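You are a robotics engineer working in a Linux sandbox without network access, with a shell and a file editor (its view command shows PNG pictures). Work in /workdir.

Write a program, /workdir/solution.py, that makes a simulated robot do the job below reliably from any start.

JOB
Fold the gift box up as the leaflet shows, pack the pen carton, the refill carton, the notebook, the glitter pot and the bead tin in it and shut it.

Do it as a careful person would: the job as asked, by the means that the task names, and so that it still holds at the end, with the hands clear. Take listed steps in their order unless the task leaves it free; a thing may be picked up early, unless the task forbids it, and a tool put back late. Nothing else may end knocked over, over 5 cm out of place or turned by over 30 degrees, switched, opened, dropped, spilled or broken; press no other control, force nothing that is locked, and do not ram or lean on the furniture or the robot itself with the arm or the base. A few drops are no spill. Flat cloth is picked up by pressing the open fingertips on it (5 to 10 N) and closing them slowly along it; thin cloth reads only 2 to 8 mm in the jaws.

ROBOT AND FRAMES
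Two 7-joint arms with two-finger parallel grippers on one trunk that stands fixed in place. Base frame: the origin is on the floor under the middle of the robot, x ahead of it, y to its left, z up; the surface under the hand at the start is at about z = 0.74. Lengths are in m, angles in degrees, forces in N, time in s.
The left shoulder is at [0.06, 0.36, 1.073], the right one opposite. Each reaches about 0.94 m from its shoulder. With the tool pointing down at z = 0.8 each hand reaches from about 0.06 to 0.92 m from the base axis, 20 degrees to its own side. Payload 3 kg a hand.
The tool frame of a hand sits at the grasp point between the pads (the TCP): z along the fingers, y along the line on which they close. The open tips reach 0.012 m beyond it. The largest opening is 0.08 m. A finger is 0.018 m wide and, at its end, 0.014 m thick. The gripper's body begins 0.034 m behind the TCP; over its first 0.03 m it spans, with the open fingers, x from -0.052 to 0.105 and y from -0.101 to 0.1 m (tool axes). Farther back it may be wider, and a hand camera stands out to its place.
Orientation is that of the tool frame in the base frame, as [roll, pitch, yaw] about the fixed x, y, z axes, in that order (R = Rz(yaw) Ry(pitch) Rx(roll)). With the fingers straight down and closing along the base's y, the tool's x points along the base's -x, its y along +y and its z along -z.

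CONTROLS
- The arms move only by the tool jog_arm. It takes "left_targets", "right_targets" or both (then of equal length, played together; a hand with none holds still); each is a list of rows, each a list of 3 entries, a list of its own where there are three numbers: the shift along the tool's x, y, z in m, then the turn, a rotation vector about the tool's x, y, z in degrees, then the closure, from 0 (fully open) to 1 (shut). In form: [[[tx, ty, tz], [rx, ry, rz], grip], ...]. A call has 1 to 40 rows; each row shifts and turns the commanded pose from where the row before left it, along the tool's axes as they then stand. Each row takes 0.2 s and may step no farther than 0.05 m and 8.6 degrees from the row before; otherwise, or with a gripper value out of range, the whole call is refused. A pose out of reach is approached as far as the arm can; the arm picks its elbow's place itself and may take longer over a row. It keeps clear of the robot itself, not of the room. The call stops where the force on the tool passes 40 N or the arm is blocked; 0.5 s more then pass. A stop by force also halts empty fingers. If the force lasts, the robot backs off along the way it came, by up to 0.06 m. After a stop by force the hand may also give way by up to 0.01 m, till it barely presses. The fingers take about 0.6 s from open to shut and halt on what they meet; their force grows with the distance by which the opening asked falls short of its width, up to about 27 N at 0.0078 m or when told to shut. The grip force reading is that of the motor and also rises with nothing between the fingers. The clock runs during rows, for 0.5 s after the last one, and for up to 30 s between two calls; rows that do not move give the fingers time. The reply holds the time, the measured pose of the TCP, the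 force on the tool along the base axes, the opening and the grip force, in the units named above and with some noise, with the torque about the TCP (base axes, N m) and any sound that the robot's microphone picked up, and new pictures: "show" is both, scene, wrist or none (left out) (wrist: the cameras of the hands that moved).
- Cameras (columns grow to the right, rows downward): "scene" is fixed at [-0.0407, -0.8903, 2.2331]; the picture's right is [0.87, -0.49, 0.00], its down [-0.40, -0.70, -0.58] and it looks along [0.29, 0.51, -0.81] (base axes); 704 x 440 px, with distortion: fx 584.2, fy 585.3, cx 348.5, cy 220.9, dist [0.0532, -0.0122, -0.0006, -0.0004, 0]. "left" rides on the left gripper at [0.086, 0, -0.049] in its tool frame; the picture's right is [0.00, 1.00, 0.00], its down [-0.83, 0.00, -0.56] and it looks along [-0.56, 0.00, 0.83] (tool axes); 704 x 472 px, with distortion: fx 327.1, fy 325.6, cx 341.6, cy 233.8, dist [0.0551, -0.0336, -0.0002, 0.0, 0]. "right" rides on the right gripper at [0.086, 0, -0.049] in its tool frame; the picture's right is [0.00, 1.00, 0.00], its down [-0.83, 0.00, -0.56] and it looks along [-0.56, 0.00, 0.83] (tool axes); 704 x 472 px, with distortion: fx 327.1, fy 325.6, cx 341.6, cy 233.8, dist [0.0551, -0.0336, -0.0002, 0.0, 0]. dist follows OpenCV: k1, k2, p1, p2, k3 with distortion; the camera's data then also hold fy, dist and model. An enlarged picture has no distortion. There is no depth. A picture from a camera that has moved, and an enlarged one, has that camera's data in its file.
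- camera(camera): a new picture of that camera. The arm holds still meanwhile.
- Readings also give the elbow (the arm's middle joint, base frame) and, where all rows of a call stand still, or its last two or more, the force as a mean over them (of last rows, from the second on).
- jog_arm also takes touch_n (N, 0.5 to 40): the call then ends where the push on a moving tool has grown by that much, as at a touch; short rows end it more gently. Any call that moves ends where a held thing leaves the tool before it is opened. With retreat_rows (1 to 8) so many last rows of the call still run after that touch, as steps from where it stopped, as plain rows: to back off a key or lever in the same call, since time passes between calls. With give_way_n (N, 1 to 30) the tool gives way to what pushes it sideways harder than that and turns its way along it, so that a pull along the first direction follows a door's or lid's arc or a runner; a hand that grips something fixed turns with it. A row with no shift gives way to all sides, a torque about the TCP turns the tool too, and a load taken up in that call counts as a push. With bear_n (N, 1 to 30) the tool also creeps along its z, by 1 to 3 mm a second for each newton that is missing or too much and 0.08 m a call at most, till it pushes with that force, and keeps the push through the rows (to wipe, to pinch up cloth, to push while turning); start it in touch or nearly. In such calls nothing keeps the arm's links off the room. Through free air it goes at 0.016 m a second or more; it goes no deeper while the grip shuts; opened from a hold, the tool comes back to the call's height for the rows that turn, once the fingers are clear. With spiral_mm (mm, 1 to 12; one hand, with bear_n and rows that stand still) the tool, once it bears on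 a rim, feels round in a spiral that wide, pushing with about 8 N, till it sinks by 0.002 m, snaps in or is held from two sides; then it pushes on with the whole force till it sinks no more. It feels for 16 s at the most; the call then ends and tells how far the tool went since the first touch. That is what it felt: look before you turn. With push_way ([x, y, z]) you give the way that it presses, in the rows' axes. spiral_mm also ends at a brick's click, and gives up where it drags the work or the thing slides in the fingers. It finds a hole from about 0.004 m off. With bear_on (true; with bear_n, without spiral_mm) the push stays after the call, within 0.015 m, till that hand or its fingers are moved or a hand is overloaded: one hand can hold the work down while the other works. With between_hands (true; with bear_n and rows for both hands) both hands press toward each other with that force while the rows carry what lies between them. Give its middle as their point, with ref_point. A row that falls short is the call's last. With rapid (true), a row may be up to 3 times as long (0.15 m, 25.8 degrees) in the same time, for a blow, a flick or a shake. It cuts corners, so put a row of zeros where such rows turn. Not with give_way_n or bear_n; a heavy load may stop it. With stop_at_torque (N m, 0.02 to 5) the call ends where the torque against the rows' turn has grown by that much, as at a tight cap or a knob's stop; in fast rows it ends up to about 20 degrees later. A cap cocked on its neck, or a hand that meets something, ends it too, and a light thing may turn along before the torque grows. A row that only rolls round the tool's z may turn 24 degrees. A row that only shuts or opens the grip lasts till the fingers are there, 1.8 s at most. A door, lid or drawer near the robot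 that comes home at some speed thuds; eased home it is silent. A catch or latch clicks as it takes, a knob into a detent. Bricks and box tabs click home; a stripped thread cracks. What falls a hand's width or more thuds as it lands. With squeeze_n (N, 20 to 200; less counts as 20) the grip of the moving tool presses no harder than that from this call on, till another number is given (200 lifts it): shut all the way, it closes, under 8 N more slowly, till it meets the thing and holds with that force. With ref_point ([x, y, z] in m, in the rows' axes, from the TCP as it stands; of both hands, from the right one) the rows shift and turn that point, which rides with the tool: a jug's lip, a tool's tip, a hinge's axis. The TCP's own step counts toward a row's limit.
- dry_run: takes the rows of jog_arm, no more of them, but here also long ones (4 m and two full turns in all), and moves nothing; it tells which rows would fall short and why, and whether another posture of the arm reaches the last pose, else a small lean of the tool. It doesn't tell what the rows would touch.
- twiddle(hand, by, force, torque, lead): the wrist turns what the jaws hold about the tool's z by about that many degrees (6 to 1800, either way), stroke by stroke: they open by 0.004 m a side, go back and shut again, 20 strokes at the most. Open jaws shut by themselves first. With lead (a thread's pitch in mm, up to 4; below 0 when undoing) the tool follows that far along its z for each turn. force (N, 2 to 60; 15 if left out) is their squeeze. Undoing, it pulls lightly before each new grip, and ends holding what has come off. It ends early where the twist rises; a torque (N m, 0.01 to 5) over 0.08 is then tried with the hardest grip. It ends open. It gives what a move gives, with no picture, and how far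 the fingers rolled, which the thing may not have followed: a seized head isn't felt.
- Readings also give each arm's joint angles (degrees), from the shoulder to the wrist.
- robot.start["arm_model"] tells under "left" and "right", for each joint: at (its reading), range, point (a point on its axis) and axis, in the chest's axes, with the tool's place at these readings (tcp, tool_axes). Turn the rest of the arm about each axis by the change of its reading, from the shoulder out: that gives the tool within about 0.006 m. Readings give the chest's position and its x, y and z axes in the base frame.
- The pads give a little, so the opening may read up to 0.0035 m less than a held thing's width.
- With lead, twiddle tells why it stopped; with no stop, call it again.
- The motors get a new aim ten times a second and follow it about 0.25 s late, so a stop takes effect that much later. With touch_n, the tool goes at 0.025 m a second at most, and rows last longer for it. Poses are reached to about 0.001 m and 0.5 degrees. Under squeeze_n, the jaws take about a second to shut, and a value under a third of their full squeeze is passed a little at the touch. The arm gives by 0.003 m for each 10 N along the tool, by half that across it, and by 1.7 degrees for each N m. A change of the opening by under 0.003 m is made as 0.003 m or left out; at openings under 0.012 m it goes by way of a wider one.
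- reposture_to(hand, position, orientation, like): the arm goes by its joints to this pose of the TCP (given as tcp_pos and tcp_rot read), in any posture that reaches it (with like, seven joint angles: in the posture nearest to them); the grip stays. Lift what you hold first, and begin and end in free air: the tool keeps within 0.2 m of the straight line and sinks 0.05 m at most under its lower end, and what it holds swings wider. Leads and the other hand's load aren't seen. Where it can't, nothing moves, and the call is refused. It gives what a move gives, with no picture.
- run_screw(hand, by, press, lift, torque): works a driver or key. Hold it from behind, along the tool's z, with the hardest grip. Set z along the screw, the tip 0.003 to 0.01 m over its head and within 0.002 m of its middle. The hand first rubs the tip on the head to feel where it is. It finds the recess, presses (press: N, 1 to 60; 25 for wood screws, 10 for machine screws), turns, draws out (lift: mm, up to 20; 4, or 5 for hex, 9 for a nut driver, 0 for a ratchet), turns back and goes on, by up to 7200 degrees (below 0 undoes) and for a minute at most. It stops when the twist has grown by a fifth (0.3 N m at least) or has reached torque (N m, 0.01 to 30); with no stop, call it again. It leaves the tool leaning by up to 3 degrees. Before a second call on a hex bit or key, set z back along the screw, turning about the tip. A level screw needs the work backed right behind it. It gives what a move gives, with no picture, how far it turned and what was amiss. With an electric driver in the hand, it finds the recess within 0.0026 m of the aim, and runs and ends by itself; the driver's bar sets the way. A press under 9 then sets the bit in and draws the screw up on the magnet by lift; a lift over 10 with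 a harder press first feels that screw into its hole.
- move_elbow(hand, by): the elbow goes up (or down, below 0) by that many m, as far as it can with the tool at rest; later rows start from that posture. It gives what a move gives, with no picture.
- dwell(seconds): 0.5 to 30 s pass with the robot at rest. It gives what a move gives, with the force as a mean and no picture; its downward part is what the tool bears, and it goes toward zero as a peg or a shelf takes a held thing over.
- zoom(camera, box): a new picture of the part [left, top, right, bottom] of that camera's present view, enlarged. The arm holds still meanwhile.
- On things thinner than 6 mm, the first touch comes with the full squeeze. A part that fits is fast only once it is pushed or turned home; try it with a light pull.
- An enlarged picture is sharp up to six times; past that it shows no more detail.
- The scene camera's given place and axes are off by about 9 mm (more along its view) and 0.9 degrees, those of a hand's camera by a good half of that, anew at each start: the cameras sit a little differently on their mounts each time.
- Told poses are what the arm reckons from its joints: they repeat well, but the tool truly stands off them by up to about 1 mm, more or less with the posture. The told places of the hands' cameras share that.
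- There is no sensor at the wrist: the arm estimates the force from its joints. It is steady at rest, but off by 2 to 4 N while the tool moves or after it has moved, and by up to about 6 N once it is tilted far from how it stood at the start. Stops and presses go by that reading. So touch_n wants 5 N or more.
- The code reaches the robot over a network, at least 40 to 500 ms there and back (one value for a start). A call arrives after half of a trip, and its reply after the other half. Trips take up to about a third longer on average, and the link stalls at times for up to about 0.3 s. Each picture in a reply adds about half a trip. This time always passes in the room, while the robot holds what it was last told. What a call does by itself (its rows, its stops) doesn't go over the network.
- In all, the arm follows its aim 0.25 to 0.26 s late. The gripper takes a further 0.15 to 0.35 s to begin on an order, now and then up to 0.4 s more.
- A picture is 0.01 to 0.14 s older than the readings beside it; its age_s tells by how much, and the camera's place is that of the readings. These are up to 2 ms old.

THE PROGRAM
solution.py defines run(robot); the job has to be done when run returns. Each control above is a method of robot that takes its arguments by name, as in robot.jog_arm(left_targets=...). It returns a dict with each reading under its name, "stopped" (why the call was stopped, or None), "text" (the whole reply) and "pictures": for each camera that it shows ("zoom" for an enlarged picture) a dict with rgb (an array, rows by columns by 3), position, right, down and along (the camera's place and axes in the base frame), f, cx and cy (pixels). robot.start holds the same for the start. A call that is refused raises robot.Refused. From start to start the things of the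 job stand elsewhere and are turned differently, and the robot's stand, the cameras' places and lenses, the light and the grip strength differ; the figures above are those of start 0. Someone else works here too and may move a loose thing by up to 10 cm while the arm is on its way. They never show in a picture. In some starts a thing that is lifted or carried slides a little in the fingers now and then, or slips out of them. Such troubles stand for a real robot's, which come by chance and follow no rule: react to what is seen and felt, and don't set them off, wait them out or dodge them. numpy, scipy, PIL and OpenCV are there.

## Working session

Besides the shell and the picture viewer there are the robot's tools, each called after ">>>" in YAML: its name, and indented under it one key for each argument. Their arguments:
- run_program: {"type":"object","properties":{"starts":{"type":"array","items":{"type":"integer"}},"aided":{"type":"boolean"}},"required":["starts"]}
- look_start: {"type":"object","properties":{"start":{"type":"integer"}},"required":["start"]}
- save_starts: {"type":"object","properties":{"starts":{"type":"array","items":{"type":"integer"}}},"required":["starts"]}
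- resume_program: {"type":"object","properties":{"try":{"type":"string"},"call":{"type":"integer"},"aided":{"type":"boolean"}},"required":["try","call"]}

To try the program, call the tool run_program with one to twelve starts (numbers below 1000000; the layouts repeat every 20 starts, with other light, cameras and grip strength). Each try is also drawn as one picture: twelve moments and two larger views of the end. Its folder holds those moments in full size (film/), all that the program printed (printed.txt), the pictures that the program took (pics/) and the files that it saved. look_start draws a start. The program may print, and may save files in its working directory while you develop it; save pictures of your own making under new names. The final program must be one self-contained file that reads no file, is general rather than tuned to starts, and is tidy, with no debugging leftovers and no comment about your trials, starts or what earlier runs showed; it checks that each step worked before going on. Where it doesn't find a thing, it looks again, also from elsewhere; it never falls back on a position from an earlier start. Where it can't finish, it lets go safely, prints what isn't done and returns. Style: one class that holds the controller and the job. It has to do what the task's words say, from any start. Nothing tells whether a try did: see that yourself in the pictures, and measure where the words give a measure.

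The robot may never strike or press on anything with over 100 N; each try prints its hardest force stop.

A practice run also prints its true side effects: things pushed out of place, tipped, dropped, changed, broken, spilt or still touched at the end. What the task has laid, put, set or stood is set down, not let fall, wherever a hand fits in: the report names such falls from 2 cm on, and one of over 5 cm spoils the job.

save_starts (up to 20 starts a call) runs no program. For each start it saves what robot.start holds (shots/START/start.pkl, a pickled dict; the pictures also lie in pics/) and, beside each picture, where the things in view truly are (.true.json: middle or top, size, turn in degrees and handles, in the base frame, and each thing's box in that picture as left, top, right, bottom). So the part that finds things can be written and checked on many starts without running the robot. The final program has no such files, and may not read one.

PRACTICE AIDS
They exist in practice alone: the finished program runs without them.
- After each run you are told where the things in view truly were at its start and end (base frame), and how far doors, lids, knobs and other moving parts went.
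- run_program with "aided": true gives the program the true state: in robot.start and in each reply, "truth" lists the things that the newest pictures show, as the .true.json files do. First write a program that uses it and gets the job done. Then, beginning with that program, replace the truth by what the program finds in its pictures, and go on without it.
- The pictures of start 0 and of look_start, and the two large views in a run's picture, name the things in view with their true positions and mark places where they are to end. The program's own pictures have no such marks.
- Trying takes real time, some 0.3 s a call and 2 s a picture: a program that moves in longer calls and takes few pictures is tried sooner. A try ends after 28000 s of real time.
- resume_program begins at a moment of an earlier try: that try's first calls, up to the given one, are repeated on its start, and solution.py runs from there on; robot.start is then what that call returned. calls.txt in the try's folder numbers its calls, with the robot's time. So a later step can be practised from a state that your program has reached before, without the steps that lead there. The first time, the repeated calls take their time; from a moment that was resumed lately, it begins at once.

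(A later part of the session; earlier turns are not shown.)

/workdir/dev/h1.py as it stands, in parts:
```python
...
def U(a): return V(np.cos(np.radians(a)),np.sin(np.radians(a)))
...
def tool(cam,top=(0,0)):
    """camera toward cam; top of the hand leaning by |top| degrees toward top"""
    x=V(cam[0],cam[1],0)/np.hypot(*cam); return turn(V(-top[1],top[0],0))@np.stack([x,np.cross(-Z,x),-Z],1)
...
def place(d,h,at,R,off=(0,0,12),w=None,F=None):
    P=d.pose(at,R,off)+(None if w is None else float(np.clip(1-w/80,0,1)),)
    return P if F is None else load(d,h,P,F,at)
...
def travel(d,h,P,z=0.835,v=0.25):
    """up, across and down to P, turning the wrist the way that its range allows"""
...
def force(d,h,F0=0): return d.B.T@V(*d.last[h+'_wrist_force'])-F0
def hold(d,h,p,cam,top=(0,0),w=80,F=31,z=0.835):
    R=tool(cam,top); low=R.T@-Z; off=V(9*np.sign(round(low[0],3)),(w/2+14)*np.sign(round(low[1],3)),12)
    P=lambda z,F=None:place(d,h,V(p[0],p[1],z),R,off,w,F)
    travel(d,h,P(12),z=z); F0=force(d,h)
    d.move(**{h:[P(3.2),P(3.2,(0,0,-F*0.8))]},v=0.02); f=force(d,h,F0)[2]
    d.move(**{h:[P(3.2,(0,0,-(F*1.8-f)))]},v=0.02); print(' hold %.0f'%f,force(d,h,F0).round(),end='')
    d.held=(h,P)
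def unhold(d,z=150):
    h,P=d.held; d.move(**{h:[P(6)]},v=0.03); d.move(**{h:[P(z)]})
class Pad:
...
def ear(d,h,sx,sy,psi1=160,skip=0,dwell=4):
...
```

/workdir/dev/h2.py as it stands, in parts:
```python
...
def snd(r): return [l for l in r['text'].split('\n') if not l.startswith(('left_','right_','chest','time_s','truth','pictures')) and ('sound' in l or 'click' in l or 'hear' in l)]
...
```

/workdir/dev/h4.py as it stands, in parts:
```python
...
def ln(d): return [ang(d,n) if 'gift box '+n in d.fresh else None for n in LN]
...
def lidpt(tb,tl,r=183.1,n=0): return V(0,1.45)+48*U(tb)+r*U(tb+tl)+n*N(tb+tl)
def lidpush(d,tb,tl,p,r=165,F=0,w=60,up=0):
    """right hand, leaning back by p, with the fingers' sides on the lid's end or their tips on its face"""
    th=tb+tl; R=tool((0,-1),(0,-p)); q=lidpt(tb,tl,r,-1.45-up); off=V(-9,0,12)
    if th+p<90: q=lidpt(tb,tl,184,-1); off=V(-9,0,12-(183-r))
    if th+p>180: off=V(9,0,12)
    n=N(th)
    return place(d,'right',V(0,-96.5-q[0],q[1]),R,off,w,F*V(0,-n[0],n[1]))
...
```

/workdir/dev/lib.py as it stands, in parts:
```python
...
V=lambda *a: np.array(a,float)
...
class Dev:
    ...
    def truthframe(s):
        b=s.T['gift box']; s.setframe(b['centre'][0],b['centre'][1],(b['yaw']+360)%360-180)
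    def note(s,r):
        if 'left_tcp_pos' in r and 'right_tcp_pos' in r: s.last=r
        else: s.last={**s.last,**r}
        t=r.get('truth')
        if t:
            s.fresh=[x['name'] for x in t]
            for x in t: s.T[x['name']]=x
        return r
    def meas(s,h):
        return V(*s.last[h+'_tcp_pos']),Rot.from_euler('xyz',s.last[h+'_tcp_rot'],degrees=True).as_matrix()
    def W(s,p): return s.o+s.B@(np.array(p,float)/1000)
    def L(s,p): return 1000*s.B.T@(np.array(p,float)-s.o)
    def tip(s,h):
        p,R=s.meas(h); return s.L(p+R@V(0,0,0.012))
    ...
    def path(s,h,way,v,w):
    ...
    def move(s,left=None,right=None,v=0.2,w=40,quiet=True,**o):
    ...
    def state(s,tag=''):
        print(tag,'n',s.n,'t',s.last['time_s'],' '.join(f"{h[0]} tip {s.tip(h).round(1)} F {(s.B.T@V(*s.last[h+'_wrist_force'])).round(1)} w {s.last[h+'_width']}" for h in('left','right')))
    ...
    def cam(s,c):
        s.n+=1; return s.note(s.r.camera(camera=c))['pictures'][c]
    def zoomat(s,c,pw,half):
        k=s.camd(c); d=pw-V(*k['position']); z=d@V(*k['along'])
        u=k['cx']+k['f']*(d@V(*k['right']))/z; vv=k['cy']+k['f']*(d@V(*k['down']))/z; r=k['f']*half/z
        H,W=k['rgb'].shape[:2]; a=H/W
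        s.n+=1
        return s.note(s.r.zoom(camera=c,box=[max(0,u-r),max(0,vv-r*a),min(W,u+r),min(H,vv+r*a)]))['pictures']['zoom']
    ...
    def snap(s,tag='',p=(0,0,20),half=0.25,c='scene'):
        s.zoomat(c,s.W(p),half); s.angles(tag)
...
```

>>> resume_program:
  try: "064_start8"
  call: 155
  aided: true

```text
start 8: the program ran to its end; ended at 459 s after 88 calls; force stops 1, the hardest at 40 N; side effects: none; picture: runs/078_start8/film.png
truly, at the start (base frame, m): gift box middle [0.529, -0.111, 0.741], turned 164.0 degrees; pen carton middle [0.477, 0.421, 0.768], turned -24.0 degrees; gift box inside top [0.529, -0.113, 0.743], turned 164.0 degrees; refill carton middle [0.446, 0.372, 0.766], turned -22.0 degrees; notebook middle [0.376, 0.3, 0.766], turned -18.0 degrees; glitter pot middle [0.472, 0.288, 0.767], turned -22.0 degrees; bead tin middle [0.443, 0.219, 0.767], turned -22.0 degrees; order board middle [0.437, 0.324, 0.749], turned -22.0 degrees; gift box front wall middle [0.563, 0.005, 0.741], turned to -0.0 degrees (shut 90.0, open 0.0); gift box wall top middle [0.571, 0.031, 0.741], turned to -0.0 degrees (shut 90.0, open 0.0); gift box inner wall middle [0.579, 0.057, 0.741], turned to 0.0 degrees (shut 90.0, open 0.0); gift box left front ear middle [0.675, -0.026, 0.741], turned to -0.0 degrees (shut 90.0, open 0.0); gift box right front ear middle [0.453, 0.039, 0.741], turned to -0.0 degrees (shut 90.0, open 0.0); gift box leaflet middle [0.829, -0.057, 0.873], turned -102.0 degrees; gift box left side middle [0.64, -0.144, 0.741], turned to 0.0 degrees (shut 90.0, open 0.0); gift box right side middle [0.418, -0.078, 0.741], turned to 0.0 degrees (shut 90.0, open 0.0)
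truly, at the end (base frame, m): gift box middle [0.533, -0.013, 0.742], turned 175.0 degrees; pen carton middle [0.477, 0.421, 0.768], turned -24.0 degrees; gift box inside top [0.532, -0.015, 0.743], turned 175.0 degrees; refill carton middle [0.446, 0.372, 0.766], turned -22.0 degrees; notebook middle [0.376, 0.3, 0.766], turned -18.0 degrees; glitter pot middle [0.472, 0.288, 0.767], turned -22.0 degrees; bead tin middle [0.443, 0.219, 0.767], turned -22.0 degrees; gift box lid flap middle [0.505, -0.34, 0.761], turned to 87.5 degrees (shut 90.0, open 0.0); gift box lid middle [0.513, -0.249, 0.741], turned to 0.1 degrees (shut 90.0, open 0.0); gift box back wall middle [0.522, -0.134, 0.742], turned to -0.1 degrees (shut 90.0, open 0.0); gift box left back ear middle [0.59, -0.117, 0.766], turned to 78.9 degrees (shut 90.0, open 0.0); gift box left lid wing middle [0.603, -0.26, 0.76], turned to 77.2 degrees (shut 90.0, open 0.0); gift box right back ear middle [0.46, -0.106, 0.766], turned to 79.4 degrees (shut 90.0, open 0.0); gift box right lid wing middle [0.421, -0.244, 0.76], turned to 75.7 degrees (shut 90.0, open 0.0); gift box left side middle [0.624, -0.021, 0.766], turned to 88.8 degrees (shut 90.0, open 0.0); gift box right side middle [0.441, -0.005, 0.766], turned to 89.8 degrees (shut 90.0, open 0.0)
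truly, parts that move: gift box front wall turns from 90 (shut) to 0 (open) degrees: -0 at the start, -0 to 89.5 on the way, 89.5 at the end; gift box wall top turns from 90 (shut) to 0 (open) degrees: -0 at the start, -0 to 81 on the way, 81 at the end; gift box inner wall turns from 90 (shut) to 0 (open) degrees: 0 at the start, 0 to 98 on the way, 98 at the end; gift box left front ear turns from 90 (shut) to 0 (open) degrees: -0 at the start, -0 to 89.6 on the way, 89.6 at the end; gift box right front ear turns from 90 (shut) to 0 (open) degrees: -0 at the start, -0 to 89.6 on the way, 89.6 at the end; gift box left side turns from 90 (shut) to 0 (open) degrees: 0 at the start, 0 to 88.9 on the way, 88.8 at the end; gift box right side turns from 90 (shut) to 0 (open) degrees: 0 at the start, 0 to 90 on the way, 89.8 at the end; gift box back wall turns from 90 (shut) to 0 (open) degrees: 0.3 at the start, -0.2 to 0.3 on the way, -0.1 at the end
 dragged [ 0. -1.  0.] 0.0
 hold 14 [ 4. -0. 17.]  call 13 stopped in row 5 (right hand):  at 40 N 
right back ear [(86.1, 90.0, [-1.0, -9.0, 0.0]), (117.6, 90.0, [4.0, 2.0, -13.0])] -> 79.7
left back ear [(78.7, 88.8, [0.0, -0.0, -0.0]), (108.8, 88.8, [1.0, -1.0, -2.0])] -> 79.0
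n 23
left lid wing hold 10 [ 1. -1. 31.] z0 0.8 z 0.9 u 0.3 f 8.2 rest 12.9 [ 1. -1.] [-20.  31.  22. 126.  12.  26. -93.]
 hold 11 [ 2.  0. 29.] top 132.2 [6.8 1.7] [0, 0] rest 77.2 [1. 0.] 0
right lid wing hold 10 [ 3. -1. 28.] z0 0.7 z 0.8 u 1.8 f 11.5 rest 9.8 [-2.  1.] [-63.  25.  53. 161. -36.   6. -66.]
 hold 7 [ 3. -1. 30.] top 130.3 [1.6 2.2] [0, 0] rest 75.7 [-1.  1.] 0
lid flap hold 11 [ 0. -1. 29.] z0 0.8 z 1.0 u -0.7 f 7.9 rest 13.2 [1. 1.] [ 10.  21. -18. 153. -38. -11.  43.]
 top 151.1 [ 2. -3.  2.] rest 87.5 n 84
end n 88 box [0. 0. 2.] 0.0 tilt 0 {'lid flap': 87.5, 'left back ear': 78.9, 'left lid wing': 77.2, 'right back ear': 79.4, 'right lid wing': 75.7, 'left side': 88.8, 'right side': 89.8, 'wall top': 81.0}
```

```bash
cd /workdir; cat dev/h1.py dev/h2.py dev/h4.py - <<'EOF' | sh dev/mk.sh
def main(robot):
    d=Dev(robot,(0.531,-0.053,-4)); d.cam('left'); d.truthframe(); d.state(); print(d.last['right_joint angles'])
    mv=d.move
    def slow(right,**o):
        for q in d.path('right',right,o.get('v',.2),o.get('w',40)):
            r=mv(right=[q],v=1,w=90); print(d.L(q[0]).round(),d.L(d.meas('right')[0]).round(),force(d,'right').round(),np.round(d.last['right_joint angles']),d.last['time_s'])
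        raise Quit
    d.move=slow
    ear(d,'right',-1,-1,skip=7)
EOF
```

```text
(no output)
```

>>> resume_program:
  try: "078_start8"
  call: 167
  aided: true

```text
start 8: the program ran to its end; ended at 300 s after 9 calls; force stops 0; side effects: gift box is still touched; picture: runs/079_start8/film.png
truly, at the start (base frame, m): gift box middle [0.529, -0.111, 0.741], turned 164.0 degrees; pen carton middle [0.477, 0.421, 0.768], turned -24.0 degrees; gift box inside top [0.529, -0.113, 0.743], turned 164.0 degrees; refill carton middle [0.446, 0.372, 0.766], turned -22.0 degrees; notebook middle [0.376, 0.3, 0.766], turned -18.0 degrees; glitter pot middle [0.472, 0.288, 0.767], turned -22.0 degrees; bead tin middle [0.443, 0.219, 0.767], turned -22.0 degrees; order board middle [0.437, 0.324, 0.749], turned -22.0 degrees; gift box front wall middle [0.563, 0.005, 0.741], turned to -0.0 degrees (shut 90.0, open 0.0); gift box wall top middle [0.571, 0.031, 0.741], turned to -0.0 degrees (shut 90.0, open 0.0); gift box inner wall middle [0.579, 0.057, 0.741], turned to 0.0 degrees (shut 90.0, open 0.0); gift box left front ear middle [0.675, -0.026, 0.741], turned to -0.0 degrees (shut 90.0, open 0.0); gift box right front ear middle [0.453, 0.039, 0.741], turned to -0.0 degrees (shut 90.0, open 0.0); gift box leaflet middle [0.829, -0.057, 0.873], turned -102.0 degrees; gift box left side middle [0.64, -0.144, 0.741], turned to 0.0 degrees (shut 90.0, open 0.0); gift box right side middle [0.418, -0.078, 0.741], turned to 0.0 degrees (shut 90.0, open 0.0)
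truly, at the end (base frame, m): gift box middle [0.532, -0.051, 0.741], turned 177.0 degrees; gift box inside top [0.532, -0.053, 0.743], turned 177.0 degrees; bead tin middle [0.443, 0.219, 0.767], turned -22.0 degrees; gift box right back ear middle [0.461, -0.145, 0.765], turned to 79.7 degrees (shut 90.0, open 0.0); gift box inner wall middle [0.537, 0.038, 0.767], turned to 98.0 degrees (shut 90.0, open 0.0); gift box back wall middle [0.525, -0.172, 0.741], turned to 0.0 degrees (shut 90.0, open 0.0); gift box front wall middle [0.538, 0.045, 0.766], turned to 89.5 degrees (shut 90.0, open 0.0); gift box wall top middle [0.538, 0.042, 0.79], turned to 81.0 degrees (shut 90.0, open 0.0); gift box left front ear middle [0.6, 0.038, 0.766], turned to 89.6 degrees (shut 90.0, open 0.0); gift box left side middle [0.624, -0.057, 0.766], turned to 88.9 degrees (shut 90.0, open 0.0); gift box left back ear middle [0.591, -0.153, 0.766], turned to 78.8 degrees (shut 90.0, open 0.0); gift box lid middle [0.518, -0.287, 0.741], turned to -0.0 degrees (shut 90.0, open 0.0); gift box right lid wing middle [0.412, -0.284, 0.742], turned to 0.0 degrees (shut 90.0, open 0.0); gift box left lid wing middle [0.623, -0.297, 0.742], turned to 0.1 degrees (shut 90.0, open 0.0); gift box lid flap middle [0.511, -0.398, 0.742], turned to 0.0 degrees (shut 90.0, open 0.0); gift box leaflet middle [0.829, -0.057, 0.873], turned -102.0 degrees
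truly, parts that move: gift box front wall turns from 90 (shut) to 0 (open) degrees: -0 at the start, -0 to 89.5 on the way, 89.5 at the end; gift box wall top turns from 90 (shut) to 0 (open) degrees: -0 at the start, -0 to 81 on the way, 81 at the end; gift box inner wall turns from 90 (shut) to 0 (open) degrees: 0 at the start, 0 to 98 on the way, 98 at the end; gift box left front ear turns from 90 (shut) to 0 (open) degrees: -0 at the start, -0 to 89.6 on the way, 89.6 at the end; gift box right front ear turns from 90 (shut) to 0 (open) degrees: -0 at the start, -0 to 89.6 on the way, 89.6 at the end; gift box left side turns from 90 (shut) to 0 (open) degrees: 0 at the start, 0 to 88.9 on the way, 88.9 at the end; gift box right side turns from 90 (shut) to 0 (open) degrees: 0 at the start, 0 to 90 on the way, 90 at the end; gift box back wall turns from 90 (shut) to 0 (open) degrees: 0.3 at the start, -0.2 to 0.3 on the way, 0 at the end
 n 1 t 292.7 l tip [ 0.6 50.2  3.3] F [ 3.3  2.4 18.7] w 0.0797 r tip [ -26.7 -107.1    5.3] F [-4.9 -9.5 13.1] w 0.0491
[6.8, 28.8, 16.5, 140.0, 16.5, 7.8, -79.6]
[ -27. -109.   46.] [ -28. -106.   41.] [ 0.  1. -2.] [  6.  25.  18. 141.  16.  12. -80.] 293.8
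[ -27. -109.   75.] [ -27. -107.   70.] [ 1.  1. -2.] [  5.  20.  19. 142.  17.  16. -79.] 294.7
[ -41. -130.   75.] [ -41. -127.   70.] [-0.  1. -2.] [ -1.  18.  23. 146.  20.  14. -86.] 295.6
[ -41. -130.   75.] [ -41. -127.   70.] [-0.  1. -1.] [ -1.  18.  23. 146.  20.  14. -86.] 296.4
[ -41. -130.   63.] [ -41. -127.   57.] [1. 2. 0.] [ -0.  20.  22. 146.  20.  12. -86.] 297.2
[ -41. -130.   51.] [ -41. -128.   46.] [-1.  1. -2.] [ -0.  22.  22. 145.  19.  11. -87.] 298.1
[ -41. -130.   39.] [ -42. -127.   33.] [-1.  0. -1.] [  0.  25.  22. 144.  19.   9. -87.] 298.9
[ -41. -130.   27.] [ -42. -127.   22.] [0. 2. 0.] [  0.  27.  21. 144.  19.   7. -87.] 299.8
```

```bash
cd /workdir; cat >> dev/h4.py <<'EOF'
def lmv(d,way,tag,F0=0,h='right',**o):
    r=d.move(**{h:way},show='both',**o); b=d.T['gift box']
    print(' |',tag,d.n,ln(d)[:5],d.tip(h).round(),force(d,h,F0).round(1),*snd(r),d.L(b['centre']).round()[:2])
    if r['stopped']: raise Quit
def lidup(d,f=88):
    h='right'; A=Pad(d,h,(0,-96.5),(0,-1),(-1,0))
    def G(t,w,up=0):
        tl=min(t/2,22); return A(lidpt(t-tl,tl)+(22+up)*U(t+f),w=w,y=0,lean=-(t+f-90))
    travel(d,h,G(0,30)); F0=force(d,h); d.move(right=[G(0,0)]*4)
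    lmv(d,[G(t,0) for t in range(4,49,4)],'lift',F0,v=0.1); d.note(d.r.dwell(seconds=3)); d.n+=1
    lmv(d,[G(t,0) for t in(40,32,24,18)]+[G(18,40)]*3+[G(18,40,40)],'free',F0,v=0.1)
    lean=lambda t:np.interp(t,[8,50,90],[10,35,40])
    P=lidpush(d,6,6,10); travel(d,h,(P[0]+d.B@V(0,-0.015,0),)+P[1:],z=0.87); F0=force(d,h)
    lmv(d,[lidpush(d,t,np.interp(t,[6,22],[6,22]),lean(t),F=1) for t in np.arange(6,87,4)],'up',F0,v=0.1)
    d.note(d.r.dwell(seconds=4)); d.n+=1
    lmv(d,[lidpush(d,t,np.interp(t,[45,85],[5,20]),lean(t),F=0) for t in np.arange(80,30,-6)],'back',F0,v=0.1)
def close(d):
    R=tool((0,1),(0,40)); P=lambda z,F=None,y=97:place(d,'left',V(0,y,z),R,(9,0,12),80,F)
    travel(d,'left',P(60),z=0.86); G0=force(d,'left'); d.move(left=[P(51),P(51,(0,0,-14))],v=0.02); print(force(d,'left',G0).round(),d.tip('left').round(1))
    lean=lambda t:np.interp(t,[8,50,90,130,180],[10,35,40,25,0]); F0=force(d,'right')
    S=lambda tb,tl,**k:lidpush(d,tb,tl,min(lean(tb+tl),179-tb-tl),**k)
    lmv(d,[S(t,np.interp(t,[35,50],[9,20])) for t in np.arange(35,88,4)]+[S(90,t) for t in(24,28,32)],'32',F0,v=0.1)
    for ts in((36,40,44,48),(52,56,60),(64,68,72),(75,78,80)): lmv(d,[S(90,t,F=2) for t in ts],ts[-1],F0,v=0.05)
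    d.move(left=[P(52),P(58,y=105),P(75,y=150)],v=0.05)
    lmv(d,[S(90,t,F=3) for t in(83,86,89)],89,F0,v=0.03); lmv(d,[S(90,91,F=10)],91,F0,v=0.03); d.note(d.r.dwell(seconds=4)); d.n+=1
    lmv(d,[S(90,90,up=15)],'off',F0,v=0.03); lmv(d,[S(90,90,up=80)],'off',F0); d.note(d.r.dwell(seconds=10)); d.n+=1; d.zoomat('left',d.W((0,80,50)),0.12); d.snap('end',(0,0,30),0.2)
EOF
cat dev/h1.py dev/h2.py dev/h4.py - <<'EOF' | sh dev/mk.sh
def main(robot):
    d=Dev(robot,(0.533,-0.013,-5)); d.cam('left'); d.truthframe()
    hold(d,'left',(0,50),(0,1),F=18)
    for sx in(-1,1): ear(d,'right',sx,-1,skip=7)
    lidup(d); unhold(d,70); print('n',d.n); close(d)
EOF
```

```text
(no output)
```

>>> resume_program:
  try: "078_start8"
  call: 243
  aided: true

```text
start 8: the program ran to its end; ended at 544 s after 30 calls; force stops 2, the hardest at 53 N; side effects: gift box roll is still touched; gift box lid is still touched; picture: runs/080_start8/film.png
truly, at the start (base frame, m): gift box middle [0.529, -0.111, 0.741], turned 164.0 degrees; pen carton middle [0.477, 0.421, 0.768], turned -24.0 degrees; gift box inside top [0.529, -0.113, 0.743], turned 164.0 degrees; refill carton middle [0.446, 0.372, 0.766], turned -22.0 degrees; notebook middle [0.376, 0.3, 0.766], turned -18.0 degrees; glitter pot middle [0.472, 0.288, 0.767], turned -22.0 degrees; bead tin middle [0.443, 0.219, 0.767], turned -22.0 degrees; order board middle [0.437, 0.324, 0.749], turned -22.0 degrees; gift box front wall middle [0.563, 0.005, 0.741], turned to -0.0 degrees (shut 90.0, open 0.0); gift box wall top middle [0.571, 0.031, 0.741], turned to -0.0 degrees (shut 90.0, open 0.0); gift box inner wall middle [0.579, 0.057, 0.741], turned to 0.0 degrees (shut 90.0, open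 0.0); gift box left front ear middle [0.675, -0.026, 0.741], turned to -0.0 degrees (shut 90.0, open 0.0); gift box right front ear middle [0.453, 0.039, 0.741], turned to -0.0 degrees (shut 90.0, open 0.0); gift box leaflet middle [0.829, -0.057, 0.873], turned -102.0 degrees; gift box left side middle [0.64, -0.144, 0.741], turned to 0.0 degrees (shut 90.0, open 0.0); gift box right side middle [0.418, -0.078, 0.741], turned to 0.0 degrees (shut 90.0, open 0.0)
truly, at the end (base frame, m): gift box middle [0.535, -0.011, 0.747], turned 176.0 degrees; refill carton middle [0.446, 0.372, 0.766], turned -22.0 degrees; notebook middle [0.376, 0.3, 0.766], turned -18.0 degrees; glitter pot middle [0.472, 0.288, 0.767], turned -22.0 degrees; bead tin middle [0.443, 0.219, 0.767], turned -22.0 degrees; gift box inner wall middle [0.542, 0.079, 0.767], turned to 99.1 degrees (shut 90.0, open 0.0); gift box lid flap middle [0.539, 0.041, 0.914], turned to 87.7 degrees (shut 90.0, open 0.0); gift box lid middle [0.533, -0.039, 0.864], turned to 41.4 degrees (shut 90.0, open 0.0); gift box left lid wing middle [0.626, -0.031, 0.853], turned to 75.8 degrees (shut 90.0, open 0.0); gift box right lid wing middle [0.442, -0.017, 0.853], turned to 72.7 degrees (shut 90.0, open 0.0); gift box right side middle [0.444, -0.003, 0.771], turned to 88.6 degrees (shut 90.0, open 0.0); gift box back wall middle [0.528, -0.106, 0.776], turned to 91.1 degrees (shut 90.0, open 0.0); gift box left back ear middle [0.595, -0.101, 0.776], turned to 104.4 degrees (shut 90.0, open 0.0); gift box right back ear middle [0.463, -0.091, 0.776], turned to 104.3 degrees (shut 90.0, open 0.0); order board middle [0.437, 0.324, 0.749], turned -22.0 degrees; gift box leaflet middle [0.829, -0.057, 0.873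], turned -102.0 degrees
truly, parts that move: gift box front wall turns from 90 (shut) to 0 (open) degrees: -0 at the start, -0 to 89.5 on the way, 89.5 at the end; gift box wall top turns from 90 (shut) to 0 (open) degrees: -0 at the start, -0 to 81 on the way, 81 at the end; gift box inner wall turns from 90 (shut) to 0 (open) degrees: 0 at the start, 0 to 99.1 on the way, 99.1 at the end; gift box left front ear turns from 90 (shut) to 0 (open) degrees: -0 at the start, -0 to 89.6 on the way, 89.6 at the end; gift box right front ear turns from 90 (shut) to 0 (open) degrees: -0 at the start, -0 to 89.6 on the way, 89.6 at the end; gift box left side turns from 90 (shut) to 0 (open) degrees: 0 at the start, 0 to 88.9 on the way, 88.7 at the end; gift box right side turns from 90 (shut) to 0 (open) degrees: 0 at the start, 0 to 90 on the way, 88.6 at the end; gift box back wall turns from 90 (shut) to 0 (open) degrees: 0 at the start, -0.2 to 91.1 on the way, 91.1 at the end
 hold 15 [ 1. -1. 18.]right back ear [(96.9, 89.8, [-0.0, 2.0, -0.0]), (166.3, 89.8, [1.0, -0.0, 0.0])] -> 97.1
left back ear [(96.0, 88.8, [1.0, -0.0, 2.0]), (166.7, 88.7, [-0.0, -2.0, 1.0])] -> 97.3
 | lift 17 [26.0, 22.0, 88.2, 75.7, 77.1] [  -0. -246.  174.] [-1.6 -0.5  2.9] [0. 0.]
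 | free 19 [6.4, 6.2, 87.7, 75.6, 77.1] [  -0. -300.  125.] [-0.5  0.2  0.6] [0. 0.]
 | up 21 [85.1, 24.0, 87.7, 75.6, 77.1] [  1. -55. 199.] [-0.3 -1.8 -1.4] [0. 0.]
 | back 23 [36.7, 9.3, 87.7, 75.6, 77.1] [   1. -285.  116.] [-1.2 -1.3 -0.6] [0. 0.]
n 25
[ 1.  2. 14.] [ 0.1 89.8 56.9]
 | 32 28 [90.8, 31.5, 87.7, 75.6, 77.1] [  1. -18. 184.] [ 0.5 -0.2  0.7] [-1. -0.]
 | 48 29 [91.0, 41.9, 87.7, 72.6, 76.2] [  1.  15. 170.] [ -8.8 -16.3  34.4] [-0.  1.]
  call 30 stopped in row 2 (right hand):  at 53 N 
 | 60 30 [91.1, 41.4, 87.7, 72.7, 75.9] [  4.  17. 172.] [ 0.7 -2.5  5.2] [2. 2.]
```

```bash
cd /workdir; ls; ls runs | tail -5; cat dev/lib.py; cat dev/mk.sh
```

```text
dev
pics
runs
shots
solution.py
start0
tmp
076_start8
077_start8
078_start8
079_start8
080_start8
import json, math, pickle
import numpy as np, cv2
from scipy.spatial.transform import Rotation as Rot
np.set_printoptions(precision=4,suppress=True,linewidth=200)
def rx(a): return Rot.from_euler('x',a,degrees=True).as_matrix()
def ry(a): return Rot.from_euler('y',a,degrees=True).as_matrix()
def rz(a): return Rot.from_euler('z',a,degrees=True).as_matrix()
DOWN=np.diag([-1.,1,-1])
V=lambda *a: np.array(a,float)
MODEL={'left': {'at': [-13.81, -20.45, 0.92, 143.05, 0.55, 57.43, -13.31], 'point': [[0.06, 0.36, 0.0], [0.06, 0.36, 0.0], [-0.0472, 0.3336, 0.2961], [0.0281, 0.3508, 0.3249], [0.3866, 0.434, 0.1875], [0.3866, 0.434, 0.1875], [0.4722, 0.4539, 0.0805]], 'axis': [[0.0, 0.0, -1.0], [-0.2387, 0.9711, 0.0], [0.3393, 0.0834, -0.937], [-0.2241, 0.9746, 0.0056], [-0.8203, -0.1917, 0.5388], [-0.2291, 0.9734, -0.0025], [-0.0001, 0.0025, 1.0]], 'tcp': [0.4722, 0.4537, -0.0195]}, 'right': {'at': [29.17, 20.05, 4.71, 99.95, -1.87, 60.09, 34.54], 'point': [[0.06, -0.36, 0.0], [0.06, -0.36, 0.0], [0.1546, -0.3072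, 0.2968], [0.2187, -0.2636, 0.2686], [0.5283, -0.0538, 0.1485], [0.5283, -0.0538, 0.1485], [0.6008, -0.004, 0.0415]], 'axis': [[0.0, 0.0, 1.0], [-0.4875, 0.8731, 0.0], [0.2994, 0.1672, 0.9394], [-0.5532, 0.8326, 0.0282], [0.714, 0.4913, -0.4989], [-0.567, 0.8237, -0.0002], [-0.0002, -0.0003, -1.0]], 'tcp': [0.6008, -0.004, -0.0585]}}
class Quit(Exception): pass
class Dev:
    def __init__(s,robot,frame=None):
        s.r=robot; s.last=robot.start; s.cmd={}; s.grip={}; s.T={}; s.n=0
        for h in('left','right'):
            s.cmd[h]=s.meas(h); s.grip[h]=float(np.clip(1-robot.start[h+'_width']/0.08,0,1))
            if s.grip[h]<0.01: s.grip[h]=0.
            if s.grip[h]>0.98: s.grip[h]=1.
        s.note(robot.start); s.model=robot.start.get('arm_model') or MODEL
        if frame is not None: s.setframe(*frame)
        elif 'gift box' in s.T: s.truthframe()
    def setframe(s,x,y,yaw): s.o=V(x,y,0.74); s.B=rz(yaw); s.yaw=yaw
    def truthframe(s):
        b=s.T['gift box']; s.setframe(b['centre'][0],b['centre'][1],(b['yaw']+360)%360-180)
    def note(s,r):
        if 'left_tcp_pos' in r and 'right_tcp_pos' in r: s.last=r
        else: s.last={**s.last,**r}
        t=r.get('truth')
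        if t:
            s.fresh=[x['name'] for x in t]
            for x in t: s.T[x['name']]=x
        return r
    def meas(s,h):
        return V(*s.last[h+'_tcp_pos']),Rot.from_euler('xyz',s.last[h+'_tcp_rot'],degrees=True).as_matrix()
    def W(s,p): return s.o+s.B@(np.array(p,float)/1000)
    def L(s,p): return 1000*s.B.T@(np.array(p,float)-s.o)
    def tip(s,h):
        p,R=s.meas(h); return s.L(p+R@V(0,0,0.012))
    def pose(s,p,R,off=(0,0,12)):
        """tool point off (mm) at box point p (mm), R in box axes"""
        Rw=s.B@R; return s.W(p)-Rw@(np.array(off,float)/1000),Rw
    def path(s,h,way,v,w):
        p,R=s.cmd[h]; g=s.grip[h]; out=[]
        for q in way:
            p2,R2=q[0],q[1]; g2=q[2] if len(q)>2 and q[2] is not None else g
            rv=Rot.from_matrix(R.T@R2).as_rotvec()
            n=max(1,math.ceil(np.linalg.norm(p2-p)/(v*0.2)-1e-6),math.ceil(np.degrees(np.linalg.norm(rv))/(w*0.2)-1e-6))
            for k in range(1,n+1): out.append((p+(p2-p)*k/n,R@Rot.from_rotvec(rv*k/n).as_matrix(),g2))
            p,R,g=p2,R2,g2
        return out
    def move(s,left=None,right=None,v=0.2,w=40,quiet=True,**o):
        P={h:s.path(h,way,v,w) for h,way in(('left',left),('right',right)) if way}
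        n=max(len(p) for p in P.values())
        for h in P: P[h]+= [P[h][-1]]*(n-len(P[h]))
        for i in range(0,n,40):
            a={}
            for h in P:
                p,R=s.cmd[h]; rows=[]
                for p2,R2,g in P[h][i:i+40]:
                    rows.append([(R.T@(p2-p)).tolist(),Rot.from_matrix(R.T@R2).as_rotvec(degrees=True).tolist(),float(g)]); p,R=p2,R2
                a[h+'_targets']=rows; s.cmd[h]=(p,R); s.grip[h]=g
            r=s.note(s.r.jog_arm(**a,**o)); s.n+=1
            if not quiet: print(r['text'])
            for l in r['text'].split('\n'):
                if 'out of reach' in l: print('  !',s.n,l.replace('out of reach, approached as far as the arm can','')[:150])
            if r['stopped']:
                print('  call',s.n,r['stopped'].replace('the force on the tool passed its limit','')[:70].split('(the read')[0])
                for h in P: s.cmd[h]=s.meas(h)
                return r
            for h in P:
                e=np.linalg.norm(s.meas(h)[0]-s.cmd[h][0])
                if e>0.045: print([l for l in r['text'].split('\n') if not l.startswith(('left_','right_','chest','time_s','truth'))],f'call {s.n} {h} off by {e:.3f} q {s.last[h+"_joint angles"]}'); raise Quit
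        return r
    def state(s,tag=''):
        print(tag,'n',s.n,'t',s.last['time_s'],' '.join(f"{h[0]} tip {s.tip(h).round(1)} F {(s.B.T@V(*s.last[h+'_wrist_force'])).round(1)} w {s.last[h+'_width']}" for h in('left','right')))
    def angles(s,tag=''):
        b=s.T['gift box']
        print(tag,'n',s.n,'box',s.L(b['centre']).round(0),round((b['yaw']-s.yaw+360)%360-180,1),'tilt',b['tilt'],{n[9:]:s.T[n]['now'] for n in s.fresh if 'now' in s.T[n] and abs(s.T[n]['now'])>0.5})
    def cam(s,c):
        s.n+=1; return s.note(s.r.camera(camera=c))['pictures'][c]
    def zoomat(s,c,pw,half):
        k=s.camd(c); d=pw-V(*k['position']); z=d@V(*k['along'])
        u=k['cx']+k['f']*(d@V(*k['right']))/z; vv=k['cy']+k['f']*(d@V(*k['down']))/z; r=k['f']*half/z
        H,W=k['rgb'].shape[:2]; a=H/W
        s.n+=1
        return s.note(s.r.zoom(camera=c,box=[max(0,u-r),max(0,vv-r*a),min(W,u+r),min(H,vv+r*a)]))['pictures']['zoom']
    def camd(s,c):
        if c=='scene':
            if not hasattr(s,'sc'): s.sc=s.r.start.get('pictures',{}).get('scene') or s.cam('scene')
            return s.sc
        p,R=s.meas(c)
        return dict(position=p+R@V(.086,0,-.049),right=R@V(0,1,0),down=R@V(-.827,0,-.562),along=R@V(-.562,0,.827),f=327,cx=342,cy=234,rgb=np.zeros((472,704)))
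    def snap(s,tag='',p=(0,0,20),half=0.25,c='scene'):
        s.zoomat(c,s.W(p),half); s.angles(tag)
def run(robot):
    try: main(robot)
    except Quit: pass
#!/bin/bash
cat /workdir/dev/lib.py - > /workdir/solution.py
```

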